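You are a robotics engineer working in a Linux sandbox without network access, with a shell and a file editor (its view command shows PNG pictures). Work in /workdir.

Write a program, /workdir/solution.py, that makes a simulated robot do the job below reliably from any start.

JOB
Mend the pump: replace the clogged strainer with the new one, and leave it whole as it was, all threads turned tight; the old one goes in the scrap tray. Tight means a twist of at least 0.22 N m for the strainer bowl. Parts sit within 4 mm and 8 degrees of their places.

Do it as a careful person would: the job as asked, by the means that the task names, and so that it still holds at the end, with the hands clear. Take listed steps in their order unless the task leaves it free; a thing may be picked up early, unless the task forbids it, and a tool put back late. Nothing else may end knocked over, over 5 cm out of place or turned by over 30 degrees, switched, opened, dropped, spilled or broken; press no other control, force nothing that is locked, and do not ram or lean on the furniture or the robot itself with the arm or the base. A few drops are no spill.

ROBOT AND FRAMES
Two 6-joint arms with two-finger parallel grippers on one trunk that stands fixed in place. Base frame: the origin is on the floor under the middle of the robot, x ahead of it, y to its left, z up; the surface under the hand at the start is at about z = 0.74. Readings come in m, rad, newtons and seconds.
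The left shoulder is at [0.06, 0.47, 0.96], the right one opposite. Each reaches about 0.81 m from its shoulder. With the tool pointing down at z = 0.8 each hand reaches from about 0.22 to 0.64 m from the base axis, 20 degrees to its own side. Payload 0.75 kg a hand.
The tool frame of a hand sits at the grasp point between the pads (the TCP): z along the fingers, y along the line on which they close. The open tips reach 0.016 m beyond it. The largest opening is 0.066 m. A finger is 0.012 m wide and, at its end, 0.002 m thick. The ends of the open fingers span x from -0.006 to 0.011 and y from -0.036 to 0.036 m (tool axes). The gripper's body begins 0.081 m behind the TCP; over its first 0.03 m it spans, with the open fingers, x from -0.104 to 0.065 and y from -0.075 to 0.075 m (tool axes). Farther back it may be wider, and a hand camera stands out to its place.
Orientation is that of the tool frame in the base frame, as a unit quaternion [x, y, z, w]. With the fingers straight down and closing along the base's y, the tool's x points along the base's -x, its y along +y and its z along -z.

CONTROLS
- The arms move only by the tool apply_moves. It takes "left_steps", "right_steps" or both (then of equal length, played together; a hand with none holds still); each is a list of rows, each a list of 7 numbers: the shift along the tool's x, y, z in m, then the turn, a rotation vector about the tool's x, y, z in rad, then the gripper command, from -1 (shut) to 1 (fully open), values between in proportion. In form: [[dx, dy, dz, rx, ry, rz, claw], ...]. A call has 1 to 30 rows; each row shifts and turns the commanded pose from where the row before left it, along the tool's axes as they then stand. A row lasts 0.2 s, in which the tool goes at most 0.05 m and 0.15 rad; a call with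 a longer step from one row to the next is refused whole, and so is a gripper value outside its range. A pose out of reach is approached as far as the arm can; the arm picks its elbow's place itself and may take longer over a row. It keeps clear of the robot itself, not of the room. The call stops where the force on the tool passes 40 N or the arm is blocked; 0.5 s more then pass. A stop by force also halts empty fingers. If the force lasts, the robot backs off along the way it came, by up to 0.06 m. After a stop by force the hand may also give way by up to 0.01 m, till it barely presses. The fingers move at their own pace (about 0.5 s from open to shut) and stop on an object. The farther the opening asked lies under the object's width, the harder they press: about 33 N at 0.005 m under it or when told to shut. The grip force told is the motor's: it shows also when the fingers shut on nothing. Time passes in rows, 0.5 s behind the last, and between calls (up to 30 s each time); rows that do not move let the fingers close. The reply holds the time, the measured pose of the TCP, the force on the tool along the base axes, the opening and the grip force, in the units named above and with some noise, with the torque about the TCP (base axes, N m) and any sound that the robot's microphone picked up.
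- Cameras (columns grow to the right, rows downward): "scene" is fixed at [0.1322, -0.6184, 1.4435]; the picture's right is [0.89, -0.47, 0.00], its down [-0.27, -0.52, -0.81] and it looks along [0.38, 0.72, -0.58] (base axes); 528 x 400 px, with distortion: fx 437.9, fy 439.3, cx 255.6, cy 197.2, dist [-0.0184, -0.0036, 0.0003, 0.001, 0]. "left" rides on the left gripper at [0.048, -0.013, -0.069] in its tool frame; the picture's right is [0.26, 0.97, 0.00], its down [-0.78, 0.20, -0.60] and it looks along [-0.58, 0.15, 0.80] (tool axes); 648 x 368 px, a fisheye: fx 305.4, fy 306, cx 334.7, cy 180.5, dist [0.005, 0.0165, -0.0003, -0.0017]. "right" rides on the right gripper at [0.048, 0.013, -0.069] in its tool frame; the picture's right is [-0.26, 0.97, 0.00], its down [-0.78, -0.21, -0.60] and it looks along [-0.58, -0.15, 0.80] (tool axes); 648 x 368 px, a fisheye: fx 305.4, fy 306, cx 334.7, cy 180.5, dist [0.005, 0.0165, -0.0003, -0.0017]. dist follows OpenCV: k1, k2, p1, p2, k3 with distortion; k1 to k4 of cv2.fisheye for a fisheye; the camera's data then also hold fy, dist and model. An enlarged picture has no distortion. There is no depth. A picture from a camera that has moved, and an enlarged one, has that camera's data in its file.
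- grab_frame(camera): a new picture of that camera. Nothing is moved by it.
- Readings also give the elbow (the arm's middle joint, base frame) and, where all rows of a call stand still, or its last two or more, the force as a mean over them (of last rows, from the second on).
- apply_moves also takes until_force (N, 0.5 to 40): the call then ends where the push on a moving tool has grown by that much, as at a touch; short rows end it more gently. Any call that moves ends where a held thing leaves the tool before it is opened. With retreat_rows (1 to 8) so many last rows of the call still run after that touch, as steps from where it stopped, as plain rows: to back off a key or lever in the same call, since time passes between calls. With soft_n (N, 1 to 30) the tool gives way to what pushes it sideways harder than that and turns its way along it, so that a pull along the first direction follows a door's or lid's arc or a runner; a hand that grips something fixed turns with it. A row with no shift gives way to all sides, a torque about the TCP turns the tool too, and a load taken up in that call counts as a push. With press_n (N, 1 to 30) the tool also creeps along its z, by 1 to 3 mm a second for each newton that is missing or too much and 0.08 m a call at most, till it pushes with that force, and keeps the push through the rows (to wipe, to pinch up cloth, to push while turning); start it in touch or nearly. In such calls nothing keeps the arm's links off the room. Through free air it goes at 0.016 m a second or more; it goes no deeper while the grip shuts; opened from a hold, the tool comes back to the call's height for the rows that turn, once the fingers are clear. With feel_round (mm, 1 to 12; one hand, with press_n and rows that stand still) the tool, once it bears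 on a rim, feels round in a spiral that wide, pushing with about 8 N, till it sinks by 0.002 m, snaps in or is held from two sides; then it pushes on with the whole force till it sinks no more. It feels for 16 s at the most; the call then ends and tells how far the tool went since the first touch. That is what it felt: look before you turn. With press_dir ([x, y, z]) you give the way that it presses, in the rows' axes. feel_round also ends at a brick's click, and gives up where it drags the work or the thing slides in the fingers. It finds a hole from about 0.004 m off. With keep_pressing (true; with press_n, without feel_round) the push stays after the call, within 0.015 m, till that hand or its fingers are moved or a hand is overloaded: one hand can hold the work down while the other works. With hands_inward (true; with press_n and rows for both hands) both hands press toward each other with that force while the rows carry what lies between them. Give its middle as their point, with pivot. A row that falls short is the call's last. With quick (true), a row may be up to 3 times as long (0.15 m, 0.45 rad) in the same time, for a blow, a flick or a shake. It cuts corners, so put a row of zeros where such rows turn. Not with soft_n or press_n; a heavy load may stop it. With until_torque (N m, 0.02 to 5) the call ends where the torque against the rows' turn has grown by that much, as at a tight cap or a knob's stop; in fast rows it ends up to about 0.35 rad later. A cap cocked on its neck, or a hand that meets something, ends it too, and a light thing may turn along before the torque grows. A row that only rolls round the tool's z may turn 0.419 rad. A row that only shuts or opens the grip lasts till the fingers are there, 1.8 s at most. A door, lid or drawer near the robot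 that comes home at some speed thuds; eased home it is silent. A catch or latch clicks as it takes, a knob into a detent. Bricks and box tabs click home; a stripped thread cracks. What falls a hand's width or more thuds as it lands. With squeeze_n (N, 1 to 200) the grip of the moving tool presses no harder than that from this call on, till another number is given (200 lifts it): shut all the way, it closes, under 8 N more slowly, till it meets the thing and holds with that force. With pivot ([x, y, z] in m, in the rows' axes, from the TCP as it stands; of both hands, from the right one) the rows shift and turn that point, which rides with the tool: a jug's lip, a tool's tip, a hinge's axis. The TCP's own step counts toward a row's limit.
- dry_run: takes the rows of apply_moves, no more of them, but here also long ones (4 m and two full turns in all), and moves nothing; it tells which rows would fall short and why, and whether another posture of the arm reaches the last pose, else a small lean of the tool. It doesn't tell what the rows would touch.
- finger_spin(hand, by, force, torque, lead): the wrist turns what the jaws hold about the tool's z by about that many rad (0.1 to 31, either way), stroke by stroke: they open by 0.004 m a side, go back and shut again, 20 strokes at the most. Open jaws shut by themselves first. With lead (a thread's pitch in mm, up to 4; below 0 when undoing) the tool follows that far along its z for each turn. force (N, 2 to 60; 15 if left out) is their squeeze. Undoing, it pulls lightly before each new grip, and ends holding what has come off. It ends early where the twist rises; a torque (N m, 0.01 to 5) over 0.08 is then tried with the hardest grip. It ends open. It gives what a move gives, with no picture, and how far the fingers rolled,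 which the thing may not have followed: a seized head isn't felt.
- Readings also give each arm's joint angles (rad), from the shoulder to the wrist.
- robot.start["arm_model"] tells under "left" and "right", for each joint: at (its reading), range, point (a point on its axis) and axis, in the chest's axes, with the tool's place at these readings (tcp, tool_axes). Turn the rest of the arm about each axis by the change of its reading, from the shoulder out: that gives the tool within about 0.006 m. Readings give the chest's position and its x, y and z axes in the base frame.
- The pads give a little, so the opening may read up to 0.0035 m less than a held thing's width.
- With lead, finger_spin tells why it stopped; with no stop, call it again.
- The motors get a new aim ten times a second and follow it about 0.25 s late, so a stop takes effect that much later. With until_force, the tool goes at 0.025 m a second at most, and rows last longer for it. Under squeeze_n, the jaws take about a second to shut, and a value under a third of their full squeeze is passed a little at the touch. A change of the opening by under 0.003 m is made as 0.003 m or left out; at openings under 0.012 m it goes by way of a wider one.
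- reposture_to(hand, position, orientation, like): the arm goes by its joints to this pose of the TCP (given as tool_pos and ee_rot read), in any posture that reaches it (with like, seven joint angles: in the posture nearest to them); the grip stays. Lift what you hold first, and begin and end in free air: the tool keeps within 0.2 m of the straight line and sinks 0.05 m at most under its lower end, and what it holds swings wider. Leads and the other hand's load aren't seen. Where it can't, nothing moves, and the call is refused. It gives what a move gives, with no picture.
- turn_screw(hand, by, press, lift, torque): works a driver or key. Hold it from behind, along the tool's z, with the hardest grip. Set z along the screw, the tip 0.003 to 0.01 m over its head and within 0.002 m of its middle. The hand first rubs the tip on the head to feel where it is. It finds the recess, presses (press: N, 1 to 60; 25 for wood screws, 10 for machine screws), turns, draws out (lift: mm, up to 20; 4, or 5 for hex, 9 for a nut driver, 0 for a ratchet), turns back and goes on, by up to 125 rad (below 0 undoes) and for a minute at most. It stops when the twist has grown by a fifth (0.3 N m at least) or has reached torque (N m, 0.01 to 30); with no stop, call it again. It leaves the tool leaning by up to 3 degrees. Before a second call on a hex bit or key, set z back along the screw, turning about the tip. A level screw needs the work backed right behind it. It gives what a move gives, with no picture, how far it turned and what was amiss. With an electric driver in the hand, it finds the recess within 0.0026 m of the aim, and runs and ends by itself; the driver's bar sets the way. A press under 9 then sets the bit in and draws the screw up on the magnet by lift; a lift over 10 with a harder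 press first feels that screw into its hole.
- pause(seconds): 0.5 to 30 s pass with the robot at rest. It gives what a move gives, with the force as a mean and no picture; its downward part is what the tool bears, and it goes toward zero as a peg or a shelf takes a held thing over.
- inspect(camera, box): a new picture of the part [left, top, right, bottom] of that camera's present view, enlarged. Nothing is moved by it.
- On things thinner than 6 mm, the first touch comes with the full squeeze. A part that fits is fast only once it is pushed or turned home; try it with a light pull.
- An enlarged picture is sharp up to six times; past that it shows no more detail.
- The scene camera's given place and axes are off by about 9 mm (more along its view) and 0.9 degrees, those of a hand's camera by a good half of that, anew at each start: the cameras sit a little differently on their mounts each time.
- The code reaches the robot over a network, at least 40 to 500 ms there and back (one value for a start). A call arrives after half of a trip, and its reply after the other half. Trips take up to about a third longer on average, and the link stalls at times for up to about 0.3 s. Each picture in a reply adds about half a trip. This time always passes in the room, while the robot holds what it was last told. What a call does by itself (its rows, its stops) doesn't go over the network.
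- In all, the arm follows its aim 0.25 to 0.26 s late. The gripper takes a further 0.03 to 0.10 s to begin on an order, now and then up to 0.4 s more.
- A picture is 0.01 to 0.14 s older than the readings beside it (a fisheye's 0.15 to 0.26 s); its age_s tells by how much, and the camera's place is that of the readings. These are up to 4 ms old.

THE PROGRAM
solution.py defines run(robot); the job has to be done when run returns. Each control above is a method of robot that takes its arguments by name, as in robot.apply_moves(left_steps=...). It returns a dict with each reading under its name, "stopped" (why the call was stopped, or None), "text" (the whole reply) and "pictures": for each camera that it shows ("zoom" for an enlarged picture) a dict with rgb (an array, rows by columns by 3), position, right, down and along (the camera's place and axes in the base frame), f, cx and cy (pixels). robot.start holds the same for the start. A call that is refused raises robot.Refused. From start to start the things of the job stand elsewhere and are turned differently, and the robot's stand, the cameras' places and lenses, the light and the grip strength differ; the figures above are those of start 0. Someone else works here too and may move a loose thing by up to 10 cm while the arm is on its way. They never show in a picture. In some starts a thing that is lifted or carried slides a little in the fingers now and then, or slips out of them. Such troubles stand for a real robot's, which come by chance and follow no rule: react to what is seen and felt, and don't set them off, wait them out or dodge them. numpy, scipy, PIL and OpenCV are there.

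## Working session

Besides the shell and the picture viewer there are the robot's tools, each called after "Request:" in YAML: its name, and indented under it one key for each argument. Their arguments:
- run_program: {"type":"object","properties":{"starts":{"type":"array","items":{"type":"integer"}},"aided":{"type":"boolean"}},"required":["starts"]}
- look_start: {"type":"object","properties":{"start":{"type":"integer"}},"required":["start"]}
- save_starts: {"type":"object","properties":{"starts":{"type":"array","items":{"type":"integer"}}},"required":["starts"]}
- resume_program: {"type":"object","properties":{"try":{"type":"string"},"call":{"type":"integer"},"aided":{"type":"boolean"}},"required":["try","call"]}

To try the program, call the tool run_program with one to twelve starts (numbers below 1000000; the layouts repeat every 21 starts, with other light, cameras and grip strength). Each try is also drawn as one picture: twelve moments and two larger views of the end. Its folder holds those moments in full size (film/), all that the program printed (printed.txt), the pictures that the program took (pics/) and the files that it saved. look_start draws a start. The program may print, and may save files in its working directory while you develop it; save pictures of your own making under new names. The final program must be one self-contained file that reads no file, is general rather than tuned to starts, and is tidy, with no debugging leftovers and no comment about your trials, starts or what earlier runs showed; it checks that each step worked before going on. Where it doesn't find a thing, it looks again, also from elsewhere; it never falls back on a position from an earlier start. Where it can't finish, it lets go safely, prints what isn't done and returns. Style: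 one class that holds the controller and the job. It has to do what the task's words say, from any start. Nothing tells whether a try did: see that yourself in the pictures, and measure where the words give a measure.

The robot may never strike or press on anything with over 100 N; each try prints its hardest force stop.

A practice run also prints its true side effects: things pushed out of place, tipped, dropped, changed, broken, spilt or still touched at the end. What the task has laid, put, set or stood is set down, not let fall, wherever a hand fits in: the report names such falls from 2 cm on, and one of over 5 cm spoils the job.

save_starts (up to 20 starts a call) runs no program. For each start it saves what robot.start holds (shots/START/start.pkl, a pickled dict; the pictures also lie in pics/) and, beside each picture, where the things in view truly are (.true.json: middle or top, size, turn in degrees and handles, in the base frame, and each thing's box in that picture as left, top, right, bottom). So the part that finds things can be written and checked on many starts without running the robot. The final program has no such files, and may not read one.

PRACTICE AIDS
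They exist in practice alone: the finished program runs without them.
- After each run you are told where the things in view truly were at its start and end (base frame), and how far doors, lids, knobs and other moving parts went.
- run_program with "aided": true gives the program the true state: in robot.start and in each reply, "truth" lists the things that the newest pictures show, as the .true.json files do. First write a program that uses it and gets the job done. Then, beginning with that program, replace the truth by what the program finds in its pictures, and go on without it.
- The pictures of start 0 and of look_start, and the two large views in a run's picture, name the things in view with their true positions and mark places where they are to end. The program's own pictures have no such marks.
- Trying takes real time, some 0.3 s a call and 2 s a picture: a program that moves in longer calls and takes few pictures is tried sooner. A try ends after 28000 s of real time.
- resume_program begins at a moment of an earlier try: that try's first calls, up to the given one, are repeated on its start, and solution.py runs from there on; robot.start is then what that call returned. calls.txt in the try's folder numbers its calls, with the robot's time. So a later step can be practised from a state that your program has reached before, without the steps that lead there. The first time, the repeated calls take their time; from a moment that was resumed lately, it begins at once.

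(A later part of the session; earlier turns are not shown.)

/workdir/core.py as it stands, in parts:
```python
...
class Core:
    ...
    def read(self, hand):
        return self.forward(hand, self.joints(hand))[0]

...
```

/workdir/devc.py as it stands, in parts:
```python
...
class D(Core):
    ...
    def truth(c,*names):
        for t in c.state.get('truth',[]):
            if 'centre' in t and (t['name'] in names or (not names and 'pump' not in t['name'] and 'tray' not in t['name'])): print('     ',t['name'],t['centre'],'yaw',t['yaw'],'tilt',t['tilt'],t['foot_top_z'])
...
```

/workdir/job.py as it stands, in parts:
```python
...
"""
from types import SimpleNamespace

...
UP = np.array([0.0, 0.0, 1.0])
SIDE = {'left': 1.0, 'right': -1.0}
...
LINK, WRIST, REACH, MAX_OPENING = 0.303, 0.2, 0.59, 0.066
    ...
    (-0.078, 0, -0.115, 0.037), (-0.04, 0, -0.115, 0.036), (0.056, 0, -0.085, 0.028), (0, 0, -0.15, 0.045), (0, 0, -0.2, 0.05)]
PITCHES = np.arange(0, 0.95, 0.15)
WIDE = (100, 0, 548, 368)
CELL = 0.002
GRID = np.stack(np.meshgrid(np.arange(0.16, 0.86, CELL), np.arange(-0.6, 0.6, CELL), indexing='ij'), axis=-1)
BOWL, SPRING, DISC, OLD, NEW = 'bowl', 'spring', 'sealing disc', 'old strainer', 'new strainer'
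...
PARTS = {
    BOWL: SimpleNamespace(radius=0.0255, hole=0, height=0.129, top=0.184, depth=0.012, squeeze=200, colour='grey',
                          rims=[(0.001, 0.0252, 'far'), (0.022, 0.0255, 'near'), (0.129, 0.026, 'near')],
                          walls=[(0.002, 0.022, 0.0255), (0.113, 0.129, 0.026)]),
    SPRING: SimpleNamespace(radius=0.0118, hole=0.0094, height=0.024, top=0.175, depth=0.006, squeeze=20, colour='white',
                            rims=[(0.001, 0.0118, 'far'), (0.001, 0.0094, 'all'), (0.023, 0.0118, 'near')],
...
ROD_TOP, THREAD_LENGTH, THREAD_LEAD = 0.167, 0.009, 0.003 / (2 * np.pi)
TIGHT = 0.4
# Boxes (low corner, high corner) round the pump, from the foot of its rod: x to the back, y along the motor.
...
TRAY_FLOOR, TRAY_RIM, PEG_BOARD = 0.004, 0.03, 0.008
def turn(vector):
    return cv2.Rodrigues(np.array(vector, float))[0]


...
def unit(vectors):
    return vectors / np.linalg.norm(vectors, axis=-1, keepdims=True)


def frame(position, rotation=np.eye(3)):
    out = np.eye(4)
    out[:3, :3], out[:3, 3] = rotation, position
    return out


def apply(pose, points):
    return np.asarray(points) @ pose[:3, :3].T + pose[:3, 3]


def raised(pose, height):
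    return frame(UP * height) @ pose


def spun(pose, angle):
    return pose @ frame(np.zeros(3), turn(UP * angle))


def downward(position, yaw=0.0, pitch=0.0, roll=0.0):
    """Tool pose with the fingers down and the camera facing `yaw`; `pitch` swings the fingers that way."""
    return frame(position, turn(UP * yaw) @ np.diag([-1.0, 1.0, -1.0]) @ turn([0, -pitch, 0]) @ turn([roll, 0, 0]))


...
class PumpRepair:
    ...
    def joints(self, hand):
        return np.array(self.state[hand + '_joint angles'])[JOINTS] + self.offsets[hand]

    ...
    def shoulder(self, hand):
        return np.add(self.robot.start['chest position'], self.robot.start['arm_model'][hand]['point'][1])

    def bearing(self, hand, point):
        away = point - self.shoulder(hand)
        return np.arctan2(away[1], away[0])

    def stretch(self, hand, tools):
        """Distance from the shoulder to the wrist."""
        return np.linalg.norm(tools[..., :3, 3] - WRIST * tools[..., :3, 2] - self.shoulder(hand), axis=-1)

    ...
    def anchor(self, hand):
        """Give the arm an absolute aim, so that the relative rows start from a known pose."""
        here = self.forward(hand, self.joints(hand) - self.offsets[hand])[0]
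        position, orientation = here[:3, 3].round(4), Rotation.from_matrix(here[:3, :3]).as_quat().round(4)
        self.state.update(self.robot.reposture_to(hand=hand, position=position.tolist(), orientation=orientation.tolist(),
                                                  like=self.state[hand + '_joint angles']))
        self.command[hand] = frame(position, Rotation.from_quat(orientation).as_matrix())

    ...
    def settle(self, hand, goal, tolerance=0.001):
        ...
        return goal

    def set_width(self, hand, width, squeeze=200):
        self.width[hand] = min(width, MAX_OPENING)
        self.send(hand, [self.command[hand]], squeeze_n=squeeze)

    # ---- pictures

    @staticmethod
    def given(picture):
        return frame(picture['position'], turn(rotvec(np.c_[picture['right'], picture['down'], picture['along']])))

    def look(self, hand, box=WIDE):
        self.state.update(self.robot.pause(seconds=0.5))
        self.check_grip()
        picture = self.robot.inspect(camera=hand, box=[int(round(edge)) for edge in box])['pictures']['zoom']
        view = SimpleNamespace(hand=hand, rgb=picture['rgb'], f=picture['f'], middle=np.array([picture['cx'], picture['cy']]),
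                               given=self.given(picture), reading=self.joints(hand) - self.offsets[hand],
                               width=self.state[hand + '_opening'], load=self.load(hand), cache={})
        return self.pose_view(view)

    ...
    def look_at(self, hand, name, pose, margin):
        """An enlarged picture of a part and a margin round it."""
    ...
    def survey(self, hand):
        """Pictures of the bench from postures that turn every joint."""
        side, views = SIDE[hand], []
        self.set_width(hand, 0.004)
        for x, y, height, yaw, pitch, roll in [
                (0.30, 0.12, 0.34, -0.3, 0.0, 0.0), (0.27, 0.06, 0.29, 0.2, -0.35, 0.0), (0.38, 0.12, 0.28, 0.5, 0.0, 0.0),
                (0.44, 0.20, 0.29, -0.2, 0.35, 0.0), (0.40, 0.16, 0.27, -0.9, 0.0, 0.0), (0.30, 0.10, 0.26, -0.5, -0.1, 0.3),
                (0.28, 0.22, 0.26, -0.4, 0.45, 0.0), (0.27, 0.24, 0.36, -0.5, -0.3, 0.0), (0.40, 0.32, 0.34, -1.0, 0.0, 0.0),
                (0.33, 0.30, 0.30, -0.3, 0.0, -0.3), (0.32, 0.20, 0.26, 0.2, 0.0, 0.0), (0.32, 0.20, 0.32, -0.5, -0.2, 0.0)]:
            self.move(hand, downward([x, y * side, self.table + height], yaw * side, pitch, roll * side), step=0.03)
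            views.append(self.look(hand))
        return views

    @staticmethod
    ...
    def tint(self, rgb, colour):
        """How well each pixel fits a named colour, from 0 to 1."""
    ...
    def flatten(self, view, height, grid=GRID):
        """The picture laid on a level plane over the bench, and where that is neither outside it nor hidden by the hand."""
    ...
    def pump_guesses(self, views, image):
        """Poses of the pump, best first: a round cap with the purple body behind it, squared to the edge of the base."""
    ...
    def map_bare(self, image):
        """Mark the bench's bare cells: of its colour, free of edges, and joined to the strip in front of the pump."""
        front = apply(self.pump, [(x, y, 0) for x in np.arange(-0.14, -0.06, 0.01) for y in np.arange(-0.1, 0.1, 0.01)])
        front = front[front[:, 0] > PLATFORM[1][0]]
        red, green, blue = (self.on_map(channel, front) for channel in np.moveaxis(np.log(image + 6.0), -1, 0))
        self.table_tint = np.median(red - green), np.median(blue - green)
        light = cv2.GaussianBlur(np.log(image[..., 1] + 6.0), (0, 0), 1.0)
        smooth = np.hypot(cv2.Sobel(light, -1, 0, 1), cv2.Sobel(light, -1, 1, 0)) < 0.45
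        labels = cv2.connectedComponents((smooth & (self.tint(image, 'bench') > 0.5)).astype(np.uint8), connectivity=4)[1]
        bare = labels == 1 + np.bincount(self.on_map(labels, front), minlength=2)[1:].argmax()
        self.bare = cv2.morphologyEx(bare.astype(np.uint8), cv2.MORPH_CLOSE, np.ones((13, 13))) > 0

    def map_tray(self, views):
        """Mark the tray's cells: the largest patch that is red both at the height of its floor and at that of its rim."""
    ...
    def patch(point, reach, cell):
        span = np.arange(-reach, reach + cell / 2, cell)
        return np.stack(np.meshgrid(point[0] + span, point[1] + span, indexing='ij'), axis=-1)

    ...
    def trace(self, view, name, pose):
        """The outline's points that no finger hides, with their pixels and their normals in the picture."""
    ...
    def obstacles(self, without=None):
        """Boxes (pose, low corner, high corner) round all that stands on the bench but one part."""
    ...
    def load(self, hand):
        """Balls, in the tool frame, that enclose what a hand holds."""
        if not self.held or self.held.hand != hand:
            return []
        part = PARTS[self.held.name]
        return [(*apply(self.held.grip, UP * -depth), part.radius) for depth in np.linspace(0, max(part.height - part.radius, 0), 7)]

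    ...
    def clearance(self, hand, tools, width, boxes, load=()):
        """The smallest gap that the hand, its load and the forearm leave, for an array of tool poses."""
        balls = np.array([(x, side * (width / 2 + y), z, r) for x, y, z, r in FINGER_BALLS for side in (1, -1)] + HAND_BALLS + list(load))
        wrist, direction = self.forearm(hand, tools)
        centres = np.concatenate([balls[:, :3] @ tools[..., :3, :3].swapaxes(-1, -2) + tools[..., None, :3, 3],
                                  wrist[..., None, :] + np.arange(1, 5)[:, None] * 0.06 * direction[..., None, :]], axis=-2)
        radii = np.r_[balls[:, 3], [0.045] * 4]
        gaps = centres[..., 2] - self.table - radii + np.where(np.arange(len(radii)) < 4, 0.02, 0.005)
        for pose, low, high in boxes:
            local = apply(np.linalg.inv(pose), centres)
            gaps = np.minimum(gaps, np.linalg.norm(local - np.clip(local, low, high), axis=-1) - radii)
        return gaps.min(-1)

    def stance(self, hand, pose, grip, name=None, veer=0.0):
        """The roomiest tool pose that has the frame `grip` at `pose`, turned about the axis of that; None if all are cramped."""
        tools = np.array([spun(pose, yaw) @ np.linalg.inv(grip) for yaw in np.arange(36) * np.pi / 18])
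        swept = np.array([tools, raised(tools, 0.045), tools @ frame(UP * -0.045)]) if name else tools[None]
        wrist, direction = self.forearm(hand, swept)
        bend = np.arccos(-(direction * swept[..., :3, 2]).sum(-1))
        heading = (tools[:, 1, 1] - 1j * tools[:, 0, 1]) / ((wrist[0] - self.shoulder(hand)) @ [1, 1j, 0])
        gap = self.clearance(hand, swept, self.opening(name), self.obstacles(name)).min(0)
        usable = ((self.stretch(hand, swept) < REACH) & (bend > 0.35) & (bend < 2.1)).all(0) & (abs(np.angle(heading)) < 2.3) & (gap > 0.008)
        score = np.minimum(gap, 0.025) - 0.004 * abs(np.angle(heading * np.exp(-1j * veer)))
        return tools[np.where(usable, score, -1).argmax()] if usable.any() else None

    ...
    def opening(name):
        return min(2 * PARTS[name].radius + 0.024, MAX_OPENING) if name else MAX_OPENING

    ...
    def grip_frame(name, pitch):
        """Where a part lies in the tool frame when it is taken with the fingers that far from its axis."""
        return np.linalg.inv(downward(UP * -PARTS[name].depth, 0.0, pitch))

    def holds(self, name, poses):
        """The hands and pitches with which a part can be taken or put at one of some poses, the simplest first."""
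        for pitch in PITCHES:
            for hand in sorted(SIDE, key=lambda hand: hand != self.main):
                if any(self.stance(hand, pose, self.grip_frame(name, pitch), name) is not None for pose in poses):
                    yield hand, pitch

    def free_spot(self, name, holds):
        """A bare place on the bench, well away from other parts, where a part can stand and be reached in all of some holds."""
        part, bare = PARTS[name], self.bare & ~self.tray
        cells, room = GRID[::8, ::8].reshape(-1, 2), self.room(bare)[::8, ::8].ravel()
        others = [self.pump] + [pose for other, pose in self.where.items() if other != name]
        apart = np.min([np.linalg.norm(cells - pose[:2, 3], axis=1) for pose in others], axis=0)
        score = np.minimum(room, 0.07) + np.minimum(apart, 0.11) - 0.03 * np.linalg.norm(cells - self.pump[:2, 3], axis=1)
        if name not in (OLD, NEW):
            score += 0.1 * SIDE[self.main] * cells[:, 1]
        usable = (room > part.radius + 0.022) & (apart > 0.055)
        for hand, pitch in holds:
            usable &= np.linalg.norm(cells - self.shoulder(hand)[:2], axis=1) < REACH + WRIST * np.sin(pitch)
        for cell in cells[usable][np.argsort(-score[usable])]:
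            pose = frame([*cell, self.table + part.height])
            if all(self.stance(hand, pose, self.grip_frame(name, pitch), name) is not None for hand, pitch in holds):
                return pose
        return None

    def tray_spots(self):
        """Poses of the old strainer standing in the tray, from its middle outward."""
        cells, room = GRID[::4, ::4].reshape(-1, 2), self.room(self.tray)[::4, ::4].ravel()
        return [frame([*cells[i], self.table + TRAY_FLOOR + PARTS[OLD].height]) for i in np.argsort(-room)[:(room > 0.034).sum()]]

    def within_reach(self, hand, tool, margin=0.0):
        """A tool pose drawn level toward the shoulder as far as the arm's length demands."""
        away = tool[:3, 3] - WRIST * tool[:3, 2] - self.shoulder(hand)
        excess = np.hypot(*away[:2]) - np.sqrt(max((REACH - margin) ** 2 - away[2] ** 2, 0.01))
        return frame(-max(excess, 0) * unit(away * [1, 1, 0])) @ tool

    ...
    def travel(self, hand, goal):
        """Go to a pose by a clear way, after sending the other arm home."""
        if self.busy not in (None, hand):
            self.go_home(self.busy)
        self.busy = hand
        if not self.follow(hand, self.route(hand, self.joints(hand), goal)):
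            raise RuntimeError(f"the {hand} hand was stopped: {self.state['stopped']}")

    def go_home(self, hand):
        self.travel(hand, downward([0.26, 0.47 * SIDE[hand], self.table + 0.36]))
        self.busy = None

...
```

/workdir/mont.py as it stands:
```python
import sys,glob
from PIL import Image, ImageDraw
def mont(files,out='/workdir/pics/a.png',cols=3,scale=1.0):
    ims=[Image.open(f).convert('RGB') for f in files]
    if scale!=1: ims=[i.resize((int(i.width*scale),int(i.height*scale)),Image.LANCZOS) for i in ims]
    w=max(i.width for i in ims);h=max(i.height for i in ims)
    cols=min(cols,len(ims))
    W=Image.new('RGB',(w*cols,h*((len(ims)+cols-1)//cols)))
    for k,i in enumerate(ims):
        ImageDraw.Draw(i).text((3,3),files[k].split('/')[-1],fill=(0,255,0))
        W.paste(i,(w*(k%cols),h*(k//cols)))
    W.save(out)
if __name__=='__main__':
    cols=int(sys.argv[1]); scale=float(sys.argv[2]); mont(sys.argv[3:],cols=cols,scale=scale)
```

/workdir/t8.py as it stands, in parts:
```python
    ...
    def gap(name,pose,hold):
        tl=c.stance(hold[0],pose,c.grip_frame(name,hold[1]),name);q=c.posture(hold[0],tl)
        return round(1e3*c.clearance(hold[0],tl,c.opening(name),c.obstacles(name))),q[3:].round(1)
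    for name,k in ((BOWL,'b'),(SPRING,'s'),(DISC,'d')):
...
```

View /workdir/pics/a.png

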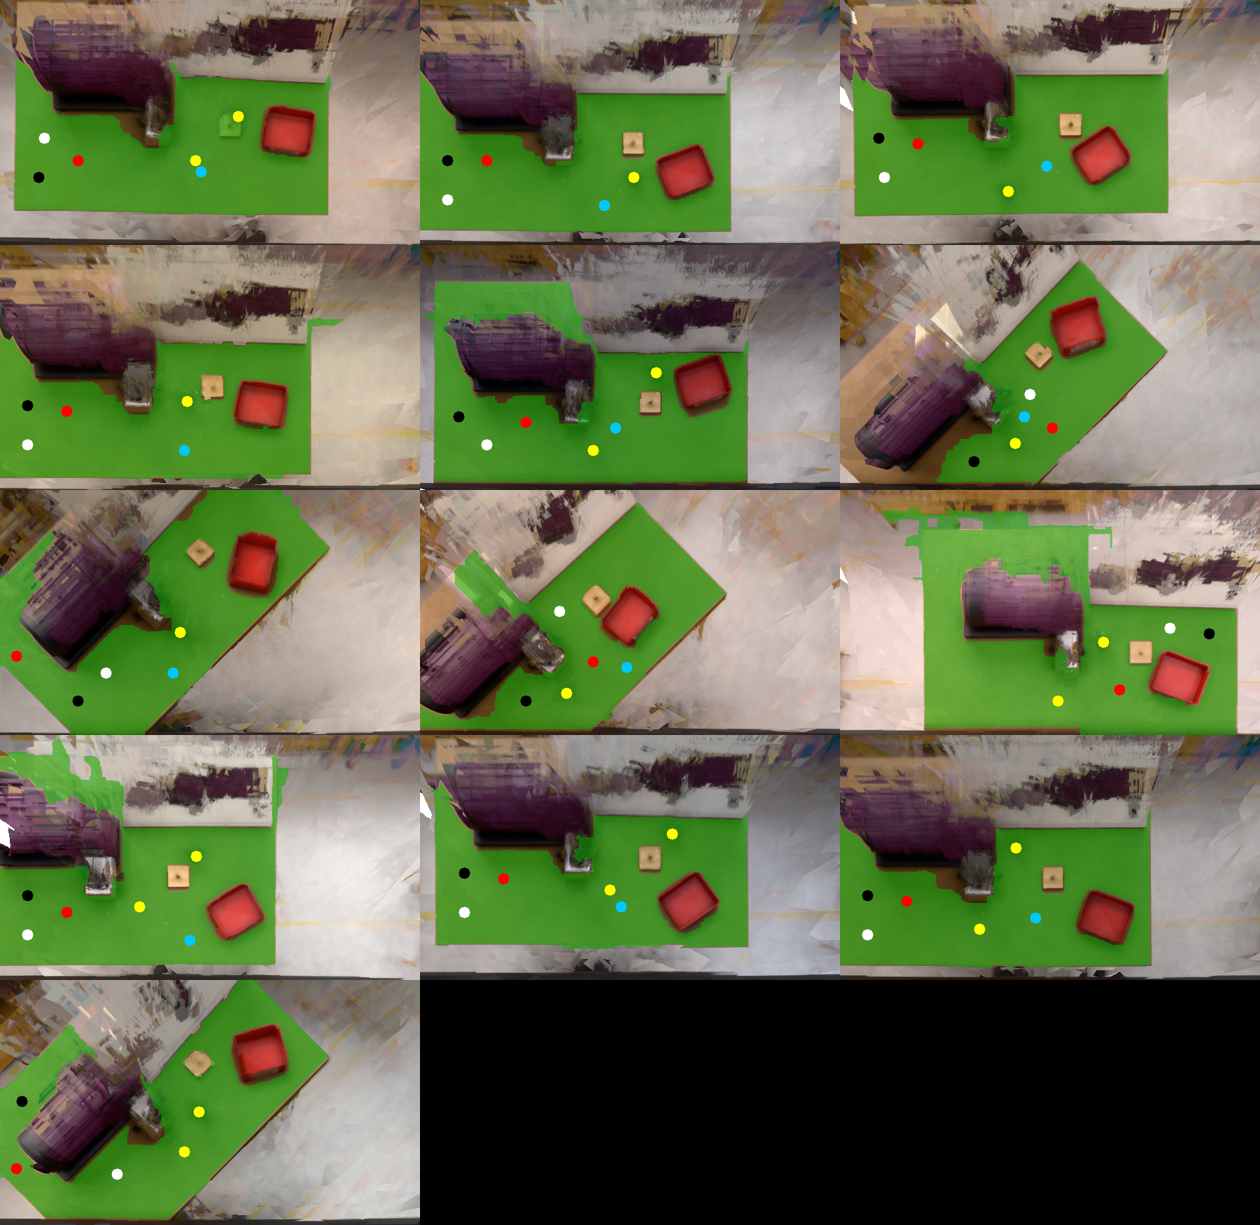

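```bash
cd /workdir && python3 - <<'E'
p='src/31_map.py';s=open(p).read()
s=s.replace("""cv2.Sobel(light, -1, 1, 0)) < 0.45
""","""cv2.Sobel(light, -1, 1, 0)) < 0.45
        smooth &= light < np.log(cv2.medianBlur(np.ascontiguousarray(image[..., 1]), 71) + 6.0) + 0.22
""")
open(p,'w').write(s)
p='src/50_plan.py';s=open(p).read()
s=s.replace("def stance(self, hand, pose, grip, name=None, veer=0.0):","def stance(self, hand, pose, grip, name=None, least=0.004, veer=0.0):")
s=s.replace("swept, self.opening(name), self.obstacles(name)","swept, MAX_OPENING, self.obstacles(name)").replace("(gap > 0.008)","(gap > least)")
i=s.index("    @staticmethod\n    def opening");j=s.index("    @staticmethod\n    def grip_frame")
s=s[:i]+s[j:]
s=s.replace("""        for pitch in PITCHES:
            for hand in sorted(SIDE, key=lambda hand: hand != self.main):
                if any(self.stance(hand, pose, self.grip_frame(name, pitch), name) is not None for pose in poses):
                    yield hand, pitch
""","""        for least, pitch, hand in product(GAPS, PITCHES, sorted(SIDE, key=lambda hand: hand != self.main)):
            if any(self.stance(hand, pose, self.grip_frame(name, pitch), name, least) is not None for pose in poses):
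                yield hand, pitch
""")
i=s.index("        score = np.minimum(room, 0.07)");j=s.index("    def tray_spots")
s=s[:i]+"""        score = np.minimum(room, 0.08) + np.minimum(apart, 0.11) - 0.15 * np.linalg.norm(cells - self.pump[:2, 3], axis=1)
        if name not in (OLD, NEW):
            score += 0.1 * SIDE[self.main] * cells[:, 1]
        usable = (room > part.radius + 0.022) & (apart > 0.055) & ((cells - self.pump[:2, 3]) @ self.pump[:2, 0] < 0.08)
        for hand, pitch in holds:
            usable &= np.linalg.norm(cells - self.shoulder(hand)[:2], axis=1) < REACH + WRIST * np.sin(pitch)
        for least, cell in product(GAPS, cells[usable][np.argsort(-score[usable])]):
            pose = frame([*cell, self.table + part.height])
            if all(self.stance(hand, pose, self.grip_frame(name, pitch), name, least + 0.003) is not None for hand, pitch in holds):
                return pose
        return None

"""+s[j:]
s=s.replace("np.arange(len(radii)) < 4, 0.02, 0.005)","np.arange(len(radii)) < 4, 0.035, 0.008)")
open(p,'w').write(s)
p='src/00_head.py';s=open(p).read()
s=s.replace("PITCHES = np.arange(0, 0.95, 0.15)","PITCHES, GAPS = np.arange(0, 0.95, 0.15), (0.015, 0.007)")
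s=s.replace("from types import","from itertools import product\nfrom types import")
open(p,'w').write(s)
p='src/20_pictures.py';s=open(p).read()
s=s.replace("self.move(hand, downward([x, y * side, self.table + height], yaw * side, pitch, roll * side), step=0.03)","self.travel(hand, downward([x, y * side, self.table + height], yaw * side, pitch, roll * side))")
s=s.replace("""            views.append(self.look(hand))
        return views""","""            views.append(self.look(hand))
        self.set_width(hand, MAX_OPENING)
        return views""")
open(p,'w').write(s)
E
cat > src/55_find.py <<'E'
    # ---- finding things

    def nearer(self, pose):
        return min(SIDE, key=lambda hand: np.linalg.norm(self.shoulder(hand) - pose[:3, 3]))

    def overview(self, hand, point, veer):
        """A wide picture of the bench round a point, from above and from the side that `veer` asks for."""
        for pitch, distance in product(PITCHES, (0.22, 0.28, 0.34)):
            sight = np.linalg.inv(downward(np.zeros(3), 0.0, pitch) @ frame([0.25 * distance, 0, -distance]))
            tool = self.stance(hand, frame(point), sight, least=0.04, veer=veer)
            if tool is not None:
                self.travel(hand, tool)
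                return self.look(hand)
        raise RuntimeError(f'the {hand} hand finds no place to look from')

    def locate(self, name, hand):
        """Look for a loose part that stands on the bench, round the place where it was last."""
        part, last, views = PARTS[name], self.where[name][:3, 3], []
        heights = [part.height, part.height + PEG_BOARD]
        for veer in (0.0, 0.8, -0.8):
            views.append(self.overview(hand, last, veer))
            top, score = self.best_top(views, name, heights, self.patch(last, 0.14, 0.001))
            if score > 0.45:
                self.where[name] = frame(top)
                return
        raise RuntimeError(f'the {name} is not to be seen')

    def locate_tray(self, hand):
        last, views = np.r_[GRID[self.tray].mean(0), self.table], []
        for veer in (0.8, -0.8, 0.0):
            views.append(self.overview(hand, last, veer))
            if len(views) > 1 and self.map_tray(views):
                return
        raise RuntimeError('the scrap tray is not to be seen')

    def measure(self, hand, name, guess, reach=0.012):
        """The exact pose of a part that lies before the fingers."""
        view = self.look_at(hand, name, guess, reach)
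        pose, edges, colour = self.fit(view, name, guess, [reach, reach, 0.008, 0, 0], np.array([0.01, 0.01, 0.004, 0.002, 0.002]))
        if edges < 0.45 or colour < 0.3:
            raise RuntimeError(f'the {name} is not where it should be')
        return pose

    def measure_grip(self):
        """Measure how the held part lies in the fingers, since it may have slid; return its pose."""
        held = self.held
        view = self.look_at(held.hand, held.name, self.tool(held.hand) @ held.grip, 0.01)
        pose, edges, colour = self.fit(view, held.name, view.tool @ held.grip, [0.006, 0.001, 0.008, 0, 0.12],
                                       np.array([0.004, 0.001, 0.005, 0.01, 0.05]))
        if edges < 0.35:
            raise RuntimeError(f'the {held.name} cannot be made out in the fingers')
        held.grip = np.linalg.inv(view.tool) @ pose
        return pose

    def shows(self, view, colour, spot, radius, height):
        """Whether all that a picture shows of a round patch has the given colour."""
        grid = self.patch(spot[:3, 3], radius, CELL)
        image, valid = self.flatten(view, height, grid)
        valid &= np.linalg.norm(grid - spot[:2, 3], axis=-1) < radius
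        return (self.tint(image, colour)[valid] < 0.3).sum() <= 0.1 * valid.sum()

E
cat > src/60_hands.py <<'E'
    # ---- handling

    def check_grip(self):
        held = self.held
        if held and self.state[held.hand + '_opening'] < 2 * PARTS[held.name].radius - 0.008:
            self.where[held.name], self.held = self.tool(held.hand) @ held.grip, None
            raise RuntimeError(f'the {held.name} slipped out of the fingers')

    def close_on(self, hand, name, pose):
        part = PARTS[name]
        self.set_width(hand, 0.0, part.squeeze)
        if abs(self.state[hand + '_opening'] - 2 * part.radius + 0.001) > 0.004:
            self.set_width(hand, MAX_OPENING)
            raise RuntimeError(f'the fingers missed the {name}')
        return np.linalg.inv(self.tool(hand)) @ pose

    def let_go(self, hand):
        self.held = None
        self.set_width(hand, MAX_OPENING)

    def hover(self, hand, name, tool):
        """The pose from which a part is measured before it is taken with the pose `tool`."""
        return self.within_reach(hand, tool @ frame(UP * -(PARTS[name].depth + 0.032)), -0.004)

    def reach_for(self, hand, name, pose, pitch):
        """Measure a part from close by and put the open fingers round it; return its pose."""
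        grip = np.linalg.inv(self.grip_frame(name, pitch))
        self.travel(hand, self.hover(hand, name, pose @ grip))
        pose = self.measure(hand, name, pose)
        self.move(hand, pose @ grip @ frame(UP * -(PARTS[name].depth + 0.022)), pose @ grip, step=0.007)
        self.settle(hand, pose @ grip)
        return pose

    def pick(self, name, hand, pitch):
        grip = self.grip_frame(name, pitch)
        pose = self.reach_for(hand, name, self.stance(hand, self.where[name], grip, name) @ grip, pitch)
        self.where[name] = pose
        self.held = SimpleNamespace(name=name, hand=hand, pitch=pitch, grip=self.close_on(hand, name, pose))
        del self.where[name]
        self.move(hand, raised(self.tool(hand), 0.045), step=0.008)

    def put(self, spot, ground):
        """Stand the held part on a spot, if that shows the ground expected there; tell whether it did."""
        held = self.held
        hand, name, part = held.hand, held.name, PARTS[held.name]
        tool = self.stance(hand, spot, self.grip_frame(name, held.pitch), name)
        spot = tool @ self.grip_frame(name, held.pitch)
        self.travel(hand, self.within_reach(hand, raised(spot, 0.045) @ np.linalg.inv(held.grip)))
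        if not self.shows(self.look(hand), ground, spot, part.radius + 0.012, spot[2, 3] - part.height - self.table):
            return False
        self.measure_grip()
        tool = spot @ np.linalg.inv(held.grip)
        self.move(hand, raised(tool, 0.012), step=0.008)
        self.move(hand, raised(tool, -0.002), step=0.003)
        self.where[name] = spot
        self.let_go(hand)
        self.move(hand, self.hover(hand, name, self.tool(hand)), step=0.007)
        self.where[name] = self.measure(hand, name, spot)
        return True

    def park(self, *holds):
        """Stand the held part on the bench, where it can be taken up again in any of some holds."""
        held = self.held
        for _ in range(5):
            spot = self.free_spot(held.name, [(held.hand, held.pitch), *holds])
            if spot is None:
                return False
            if self.put(spot, 'bench'):
                return True
            self.bare &= np.linalg.norm(GRID - spot[:2, 3], axis=-1) > 0.03
        return False

    def take(self, name, hold=None):
        """Take a loose part from the bench in the hold asked for, or else in the simplest that reaches it."""
        self.locate(name, hold[0] if hold else next(self.holds(name, [self.where[name]]), [self.nearer(self.where[name])])[0])
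        options = list(self.holds(name, [self.where[name]]))
        if not options:
            raise RuntimeError(f'neither hand can reach the {name}')
        self.pick(name, *(hold if hold in options else options[0]))

    def regrip(self, name, holds):
        """Get a part into the first of some holds that can be had, by way of the bench if need be."""
        for _ in range(3):
            if not self.held:
                self.take(name)
            if (self.held.hand, self.held.pitch) in holds:
                return
            hold = next((hold for hold in holds if self.park(hold)), None)
            if not hold:
                break
            self.take(name, hold)
        raise RuntimeError(f'the {name} could not be passed on')

    # ---- work on the rod

    def seat(self, name):
        """The pose of a part that is fitted, facing the main arm."""
        return spun(frame(apply(self.pump, UP * PARTS[name].top)), self.bearing(self.main, self.pump[:3, 3]))

    def note_rod(self, name, pose):
        if name != SPRING:
            self.pump[:3, 3] = pose[:3, 3] - UP * PARTS[name].top

    def headroom(self, name):
        """How far above its seat a part is clear of the rod and of the other parts on it."""
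        stack = max([ROD_TOP] + [PARTS[other].top for other in self.fitted if other != name])
        return stack + 0.013 + PARTS[name].height - PARTS[name].top

    def leaning(self, pose):
        """The tool pose for the held part, tipped about the part's foot as far as the arm's length demands."""
        held = self.held
        foot = apply(pose, UP * -PARTS[held.name].height)
        axis = unit(np.cross(UP, self.shoulder(held.hand) - foot))
        tools = np.array([frame(foot, turn(axis * lean)) @ frame(-foot) @ pose @ np.linalg.inv(held.grip) for lean in np.arange(0, 0.3, 0.003)])
        return tools[np.argmax(self.stretch(held.hand, tools) < REACH)]

    def lift_off(self, pose):
        """Draw the held part, now at `pose`, straight up and off the rod."""
        name = self.held.name
        rise = self.seat(name)[2, 3] + self.headroom(name) - pose[2, 3]
        self.move(self.main, *[self.leaning(raised(pose, height)) for height in np.linspace(0, rise, 7)[1:]], step=0.006)

    def pull_off(self, name):
        hand = self.main
        pose = self.reach_for(hand, name, self.seat(name), 0.0)
        self.note_rod(name, pose)
        grip = self.close_on(hand, name, pose)
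        if name == BOWL:
            pose = self.unscrew(grip)
        self.held = SimpleNamespace(name=name, hand=hand, pitch=0.0, grip=np.linalg.inv(self.tool(hand)) @ pose)
        self.fitted.remove(name)
        self.lift_off(pose)

    def unscrew(self, grip):
        """Turn the gripped bowl out stroke by stroke until it follows a light pull; return its pose."""
        hand, pose, angle = self.main, self.seat(BOWL), STROKE / 2
        for stroke in range(12):
            tool = self.roll(hand, pose @ np.linalg.inv(self.grip_frame(BOWL, 0.0)), angle, THREAD_LEAD)
            pose = tool @ self.grip_frame(BOWL, 0.0)
            if pose[2, 3] - self.seat(BOWL)[2, 3] > THREAD_LENGTH - 0.002:
                before = self.tool(hand)
                self.move(hand, raised(before, 0.008), step=0.002)
                if self.tool(hand)[2, 3] - before[2, 3] > 0.0045:
                    return self.tool(hand) @ grip
                self.move(hand, before)
                pose[2, 3] = min(pose[2, 3], self.seat(BOWL)[2, 3] + THREAD_LENGTH)
            pose, angle = self.fresh_grip(pose, -STROKE), STROKE
        raise RuntimeError('the bowl does not come free')

    def fresh_grip(self, pose, angle):
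        """Open, wind the wrist back by an angle and grip the bowl again."""
        self.set_width(self.main, MAX_OPENING)
        tool = self.roll(self.main, pose @ np.linalg.inv(self.grip_frame(BOWL, 0.0)), angle, step=0.13)
        self.close_on(self.main, BOWL, pose)
        return tool @ self.grip_frame(BOWL, 0.0)

    def slide_on(self, name):
        """Lower the held part onto the rod; return its pose."""
        hand, seat, headroom = self.main, self.seat(name), self.headroom(name)
        self.travel(hand, self.leaning(raised(seat, headroom + 0.01)))
        self.measure_grip()
        self.move(hand, self.leaning(raised(seat, headroom - 0.005)), step=0.005)
        self.settle(hand, self.leaning(raised(seat, headroom - 0.005)))
        last = (THREAD_LENGTH if name == BOWL else 0) - 0.002
        for height in np.linspace(headroom - 0.005, last, int(headroom / 0.018) + 2)[1:]:
            goal = self.leaning(raised(seat, height))
            self.move(hand, goal, step=0.004, until_force=25)
            if self.tool(hand)[2, 3] - goal[2, 3] > 0.007:
                break
        pose = self.measure_grip()
        miss = pose[:3, 3] - raised(seat, last + 0.002)[:3, 3]
        if np.hypot(*miss[:2]) > 0.004 or miss[2] > 0.005:
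            self.lift_off(raised(seat, pose[2, 3] - seat[2, 3]))
            raise RuntimeError(f'the {name} did not go home on the rod')
        return pose

    def screw_in(self):
        """Turn the bowl back to find the start of its thread, then forward until it is tight."""
        hand, grip = self.main, self.held.grip
        tool = self.roll(hand, raised(self.seat(BOWL), THREAD_LENGTH - 0.002) @ np.linalg.inv(grip), STROKE / 2)
        self.held = None
        self.fitted.append(BOWL)
        for stroke in range(9):
            tool = self.roll(hand, tool, -STROKE, THREAD_LEAD, step=0.05, until_torque=0.2)
            if self.state['stopped']:
                break
            pose = raised(spun(self.seat(BOWL), -STROKE / 2), max(THREAD_LENGTH - 0.002 - (stroke + 1) * STROKE * THREAD_LEAD, 0))
            tool = self.fresh_grip(pose, STROKE) @ np.linalg.inv(self.grip_frame(BOWL, 0.0))
        self.tighten()

    def tighten(self):
        pass

E
cat > src/70_job.py <<'E'
    # ---- the job

    def prepare(self):
        """Calibrate both arms and find the pump, the tray and the new strainer."""
        for hand in SIDE:
            self.anchor(hand)
        self.go_home('right')
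        views = []
        for hand in SIDE:
            own = self.survey(hand)
            self.calibrate(hand, own)
            views += own
        image = self.top_view(views)
        self.pump = self.pump_guesses(views, image)[0]
        self.main = self.nearer(self.pump)
        self.map_bare(image)
        top, score = self.best_top(views, NEW, [PARTS[NEW].height, PARTS[NEW].height + PEG_BOARD])
        if score < 0.4 or not self.map_tray(views):
            raise RuntimeError('the new strainer or the scrap tray is not to be seen')
        self.where[NEW] = frame(top)

    def set_aside(self, name):
        if name in self.fitted:
            self.pull_off(name)
        if self.held and not self.park():
            raise RuntimeError(f'there is no room for the {name} on the bench')

    def scrap(self, name):
        if name in self.fitted:
            self.pull_off(name)
        spots = self.tray_spots()
        self.regrip(name, list(islice(self.holds(name, spots), 4)))
        hand, grip = self.held.hand, self.grip_frame(name, self.held.pitch)
        spot = next(spot for least in GAPS for spot in spots if self.stance(hand, spot, grip, name, least) is not None)
        if not self.put(spot, 'red'):
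            self.locate_tray(hand)
            raise RuntimeError('the scrap tray has been moved')

    def refit(self, name):
        hand = self.main
        self.regrip(name, [(hand, 0.0)])
        pose = self.slide_on(name)
        if name == BOWL:
            self.screw_in()
        else:
            self.fitted.append(name)
        self.let_go(hand)
        self.move(hand, self.hover(hand, name, self.tool(hand)), step=0.007)
        pose = self.measure(hand, name, self.seat(name))
        if np.linalg.norm(pose[:3, 3] - self.seat(name)[:3, 3]) > 0.005:
            raise RuntimeError(f'the {name} does not sit right')

    def run(self):
        self.prepare()
        for step, name in [(self.set_aside, BOWL), (self.set_aside, SPRING), (self.set_aside, DISC), (self.scrap, OLD),
                           (self.refit, NEW), (self.refit, DISC), (self.refit, SPRING), (self.refit, BOWL)]:
            step(name)
        self.go_home(self.main)


def run(robot):
    PumpRepair(robot).run()
E
sed -i 's/from itertools import product/from itertools import islice, product/; s/^TIGHT = 0.4/TIGHT, STROKE = 0.4, 5.0/' src/00_head.py
cat > dv.py <<'E'
import sys,pickle,copy,time,traceback
sys.path.insert(0,'/workdir')
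import job
from job import *
np.set_printoptions(precision=2,suppress=True,linewidth=200)
TRUE={BOWL:'strainer bowl',DISC:'sealing disc',OLD:'clogged strainer',NEW:'new strainer',SPRING:'spring'}
class Spy:
    def __init__(s,robot,start=None):
        s.r=robot;s.start=start or robot.start;s.n=0;s.truth={};s.Refused=robot.Refused;s.t=0
    def __getattr__(s,k):
        def f(**a):
            s.n+=1
            r=getattr(s.r,k)(**a);s.t=r.get('time_s',s.t)
            for t in r.get('truth',[]): s.truth[t['name']]=t
            txt=[l for l in r['text'].split('\n') if any(w in l.lower() for w in('sound','heard','stopp','left the','leaves','slip','short'))]
            if r.get('stopped') or txt: print(f'  !! call {s.n} t={s.t} {k} stopped={r.get("stopped")}',' | '.join(txt)[:300])
            return r
        return f
KEYS=['offsets','command','mount','camera','width','table','table_tint','bare','pump','tray','main','where','fitted','held','busy']
class D(PumpRepair):
    verbose=True
    def __init__(c,robot,resume=None):
        now=robot.start;c.log=[];c.nf=0
        start=pickle.load(open(f'/workdir/runs/{resume}/start.pkl','rb')) if resume else now
        pickle.dump(dict(start),open('start.pkl','wb'))
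        PumpRepair.__init__(c,Spy(robot,start))
        if resume:
            c.state.update(now)
            log=pickle.load(open(f'/workdir/runs/{resume}/log.pkl','rb'))
            e=min(reversed(log),key=lambda e:abs(e[0]-now['time_s']));print('resume',e[0],now['time_s'],e[2])
            c.robot.n=e[1]
            for k,v in pickle.loads(e[3]).items(): setattr(c,k,v)
            c.log=[x for x in log if x[0]<=e[0]]
    def mark(c,tag):
        c.log.append((c.state['time_s'],c.robot.n,tag,pickle.dumps({k:v for k,v in vars(c).items() if k not in('robot','state','log','nf')})))
        pickle.dump(c.log,open('log.pkl','wb'))
        print(f'[{c.robot.n}] t={c.state["time_s"]:.0f} {tag}')
    def fit(c,view,name,pose,reach,spread):
        r=PumpRepair.fit(c,view,name,pose,reach,spread);f=r[0]
        l=np.linalg.inv(view.tool)@f;d=np.linalg.inv(pose)@f
        t=c.robot.truth.get(TRUE[name]);ts=''
        if t: ts=f" true{(f[:3,3]-np.r_[t['centre'][:2],t['foot_top_z'][1]])*1e3} tilt {t['tilt']}"
        print(f'    fit#{c.nf} {name} q={r[1]:.2f} c={r[2]:.2f} d={d[:3,3]*1e3} {np.degrees(d[:2,2])} at {f[:3,3]*1e3} tilt {np.degrees(f[:2,2])}{ts}')
        im=view.rgb.copy()
        for p in c.trace(view,name,f)[1]:
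            if np.abs(p).max()<5000: cv2.circle(im,tuple(np.round(p*16).astype(int)),28,(0,255,0),-1,cv2.LINE_AA,4)
        cv2.imwrite(f'fit{c.nf:02d}.jpg',cv2.resize(im[...,::-1],(324,324),interpolation=cv2.INTER_AREA))
        pickle.dump((c.pack(view),name,pose,reach,spread,r,t),open(f'fit{c.nf:02d}.pkl','wb'));c.nf+=1
        return r
    def pack(c,view):
        v=copy.copy(view);v.cache={};v.rgb=cv2.imencode('.jpg',view.rgb,[1,96,cv2.IMWRITE_JPEG_SAMPLING_FACTOR,cv2.IMWRITE_JPEG_SAMPLING_FACTOR_444])[1];return v
    def best_top(c,views,name,heights,grid=GRID):
        r=PumpRepair.best_top(c,views,name,heights,grid);print(f'    top {name} {r[0]*1e3} {r[1]:.2f} n={len(views)}')
        if len(views)<10: pickle.dump(([c.pack(v) for v in views],name,heights,grid[0,0],r,dict(c.robot.truth)),open(f'top{c.robot.n}.pkl','wb'))
        return r
    def top_view(c,views):
        pickle.dump((dict(c.robot.start),[c.pack(v) for v in views],c.offsets,c.camera,c.mount,c.robot.truth),open('survey.pkl','wb'))
        return PumpRepair.top_view(c,views)
    def calibrate(c,hand,views):
        PumpRepair.calibrate(c,hand,views);print('  cal',hand,np.degrees(c.offsets[hand]),c.camera[hand][:3,3]*1e3,c.mount[hand][:3,3]*1e3)
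    def st(c,tag,hand=None):
        h=hand or c.main;s=c.state
        print(f'    {tag} t={s["time_s"]:.1f} at {c.tool(h)[:3,3]*1e3} q6={c.joints(h)[5]:.3f} F={s[h+"_contact_force"]} T={s[h+"_wrist_torque"]} op={s[h+"_opening"]} {s[h+"_grasp_force"]}')
    def move(c,hand,*goals,**k):
        r=PumpRepair.move(c,hand,*goals,**k)
        e=(c.tool(hand)[:3,3]-goals[-1][:3,3])*1e3
        if 'until_force' in k or np.abs(e).max()>3.5: print(f'      move err {e} F={c.state[hand+"_contact_force"]}')
        return r
    def roll(c,hand,*a,**k):
        r=PumpRepair.roll(c,hand,*a,**k);c.st(f'roll {a[1]:.1f} err {(c.tool(hand)[:3,3]-r[:3,3])*1e3}');return r
def wrap(n):
    f=getattr(D,n)
    def g(c,*a,**k):
        c.mark(n+' '+' '.join(str(x) if not isinstance(x,np.ndarray) else str((x[:3,3] if x.ndim==2 else x).round(3).tolist()) for x in a if not isinstance(x,list)))
        return f(c,*a,**k)
    setattr(D,n,g)
for n in ['set_aside','scrap','refit','pick','put','slide_on','screw_in','tighten','locate','locate_tray']:
    if hasattr(D,n): wrap(n)
E
cat > solution.py <<'E'
import sys
sys.path.insert(0,'/workdir')
from dv import *
def run(robot):
    c=D(robot)
    try: c.run()
    except Exception: traceback.print_exc(file=sys.stdout)
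E
python3 build.py; python3 t7.py > /dev/null; sed -i 's/c.opening(name)/0.066/' t8.py; python3 t8.py
```

```text
0 left b 30 s 27 d 18 o right 0.0 (43, array([-0. ,  1.4, -0. ]))  n right 0.15 (29, array([ 0. ,  1.2, -0.1])) (57, array([ 0. ,  1.2, -0. ])) 0.1
1 left b 54 s 23 d 20 o right 0.0 (19, array([-0. ,  1.4, -1.2]))  n direct 0.1
2 left b 30 s 23 d 21 o right 0.0 (35, array([-0. ,  1.4, -0. ]))  n direct 0.1
5 left b 50 s 23 d 19 o right 0.0 (26, array([0. , 1.3, 0.1]))  n direct 0.1
6 left b 29 s 23 d 23 o right 0.0 (26, array([0., 1., 0.]))  n right 0.15 (22, array([-0. ,  0.8,  0. ])) (33, array([-0. ,  1.1,  0. ])) 0.2
7 left b 29 s 24 d 10 o right 0.45 (25, array([ 0.5,  0.7, -1. ]))  n direct 0.7
8 left b 28 s 24 d 19 o right 0.3 (24, array([ 0.2,  1.1, -0.7]))  n direct 0.9
10 left b 28 s 26 d 22 o left 0.15 (22, array([ 0. ,  0.7, -0. ]))  n direct 0.2
11 right b 28 s 21 d 36 o direct n right 0.6 (26, array([ 1.1,  0.4, -1.7])) (24, array([ 0.9,  0.7, -1.8])) 0.2
13 left b 30 s 21 d 17 o right 0.0 (19, array([-0. ,  1.4, -1.2]))  n left 0.3 (27, array([-0.4,  0.6,  1.4])) (69, array([-0. ,  1. ,  0.1])) 0.1
15 left b 32 s 17 d 23 o right 0.0 (41, array([-0. ,  1.4, -0. ]))  n right 0.3 (39, array([ 0.,  1., -0.])) (53, array([-0. ,  1. ,  0.1])) 0.1
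16 left b 42 s 22 d 36 o right 0.0 (39, array([-0. ,  1.4, -0.1]))  n left 0.6 (26, array([-1. ,  0.4,  1.6])) (11, array([-0.6,  1.2,  1.6])) 0.2
17 left b 29 s 18 d 34 o right 0.45 (28, array([ 0.1,  0.7, -0.2]))  n left 0.15 (25, array([-0. ,  1.1,  0.1])) (35, array([ 0. ,  1.2, -0.1])) 0.5
```

View /workdir/pics/a.png

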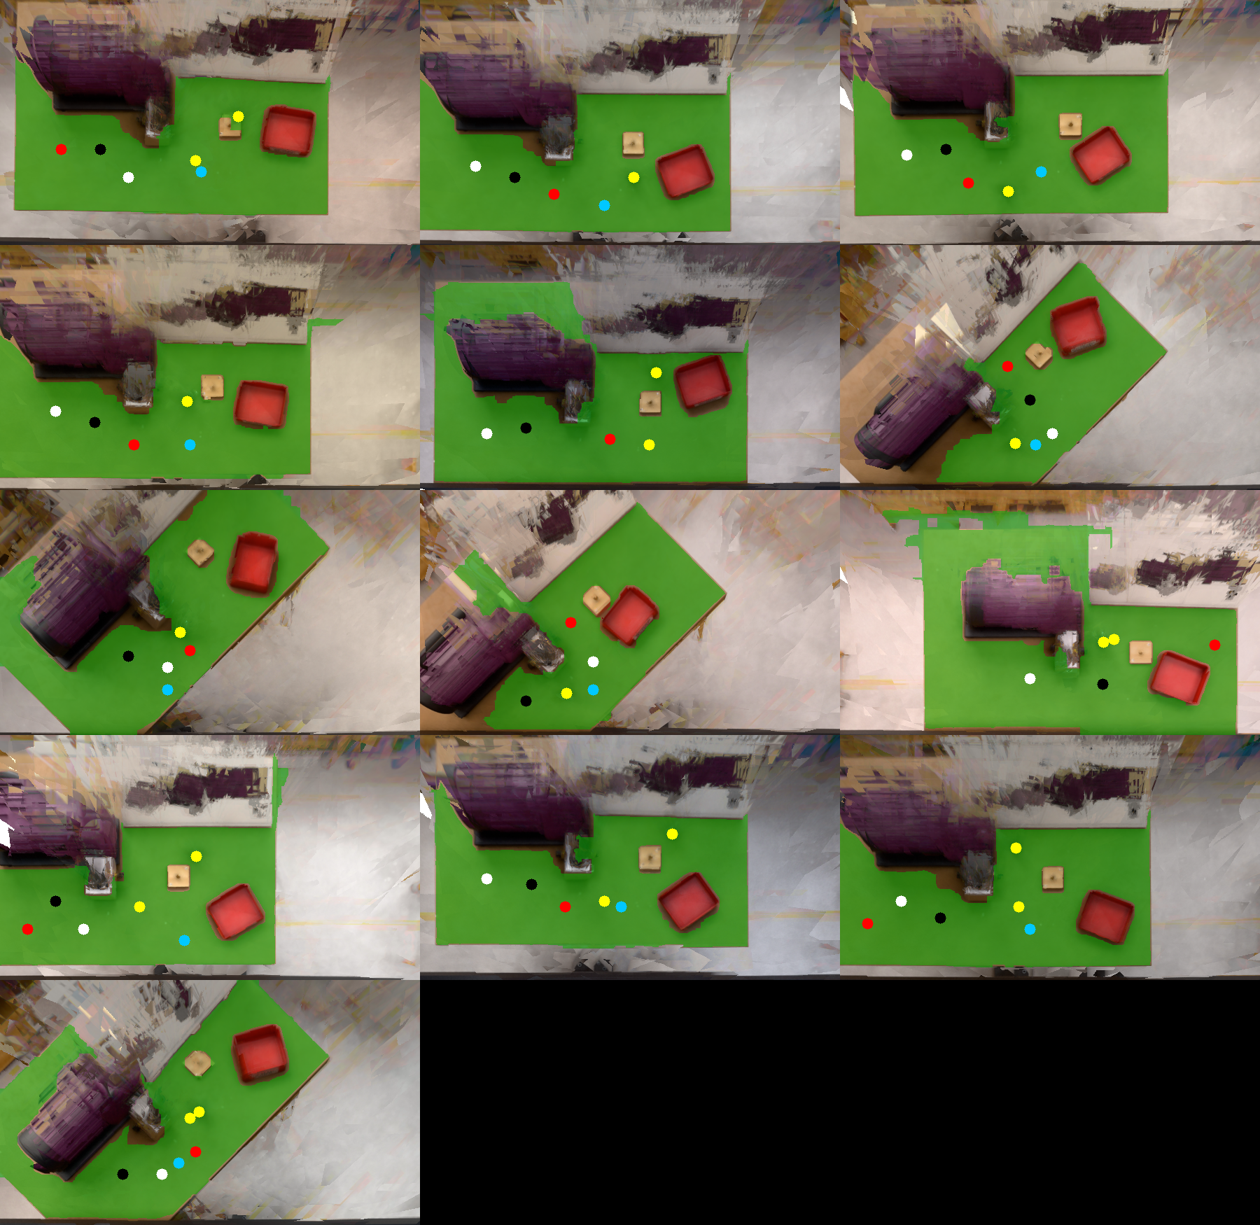

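Request:
run_program:
  starts: [1]
  aided: true

```text
start 1: the program ran to its end; ended at 125 s after 47 calls; force stops 0; side effects: none; picture: runs/020_start1/film.png
truly, at the start (base frame, m): new strainer middle [0.355, -0.013, 0.775], turned -108.0 degrees; sealing disc middle [0.42, 0.2, 0.885], turned -90.0 degrees; strainer bowl middle [0.42, 0.2, 0.86], turned -90.0 degrees; clogged strainer middle [0.42, 0.2, 0.844], turned -90.0 degrees; scrap top [0.369, -0.157, 0.744], turned -69.0 degrees; scrap tray middle [0.369, -0.157, 0.755], turned -69.0 degrees; paint feed pump middle [0.497, 0.315, 0.835], turned -90.0 degrees
truly, at the end (base frame, m): new strainer middle [0.355, -0.013, 0.775], turned -108.0 degrees; sealing disc middle [0.42, 0.2, 0.885], turned -90.0 degrees; strainer bowl middle [0.42, 0.2, 0.86], turned -90.0 degrees; clogged strainer middle [0.42, 0.2, 0.844], turned -90.0 degrees; scrap top [0.369, -0.157, 0.744], turned -69.0 degrees; paint feed pump middle [0.497, 0.315, 0.835], turned -90.0 degrees
Traceback (most recent call last):
  File "solution.py", line 6, in run
    try: c.run()
         ~~~~~^^
  File "/workdir/job.py", line 1032, in run
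    self.prepare()
    ~~~~~~~~~~~~^^
  File "/workdir/job.py", line 989, in prepare
    self.calibrate(hand, own)
    ~~~~~~~~~~~~~~^^^^^^^^^^^
  File "/workdir/dv.py", line 60, in calibrate
    PumpRepair.calibrate(c,hand,views);print('  cal',hand,np.degrees(c.offsets[hand]),c.camera[hand][:3,3]*1e3,c.mount[hand][:3,3]*1e3)
    ~~~~~~~~~~~~~~~~~~~~^^^^^^^^^^^^^^
  File "/workdir/job.py", line 354, in calibrate
    raise RuntimeError(f'the pictures of the {hand} camera do not agree with each other')
RuntimeError: the pictures of the left camera do not agree with each other
```

```bash
cd /workdir && cat runs/020_start1/printed.txt | head -20; ls runs/020_start1 runs/020_start1/pics; python3 mont.py 4 0.6 runs/020_start1/pics/*zoom*.png; wc -l job.py; grep -n "^    def \|^def \|^class" job.py | awk '{print $3}' | sort | uniq -d
```

```text
Traceback (most recent call last):
  File "solution.py", line 6, in run
    try: c.run()
         ~~~~~^^
  File "/workdir/job.py", line 1032, in run
    self.prepare()
    ~~~~~~~~~~~~^^
  File "/workdir/job.py", line 989, in prepare
    self.calibrate(hand, own)
    ~~~~~~~~~~~~~~^^^^^^^^^^^
  File "/workdir/dv.py", line 60, in calibrate
    PumpRepair.calibrate(c,hand,views);print('  cal',hand,np.degrees(c.offsets[hand]),c.camera[hand][:3,3]*1e3,c.mount[hand][:3,3]*1e3)
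    ~~~~~~~~~~~~~~~~~~~~^^^^^^^^^^^^^^
  File "/workdir/job.py", line 354, in calibrate
    raise RuntimeError(f'the pictures of the {hand} camera do not agree with each other')
RuntimeError: the pictures of the left camera do not agree with each other
runs/020_start1:
calls.txt
film
film.png
pics
printed.txt
solution.py
start.pkl

runs/020_start1/pics:
000_left.json
000_left.png
000_right.json
000_right.png
000_scene.json
000_scene.png
012_zoom.json
012_zoom.png
016_zoom.json
016_zoom.png
020_zoom.json
020_zoom.png
025_zoom.json
025_zoom.png
029_zoom.json
029_zoom.png
033_zoom.json
033_zoom.png
039_zoom.json
039_zoom.png
045_zoom.json
045_zoom.png
049_zoom.json
049_zoom.png
054_zoom.json
054_zoom.png
058_zoom.json
058_zoom.png
062_zoom.json
062_zoom.png
1040 job.py

check_grip(self):
```

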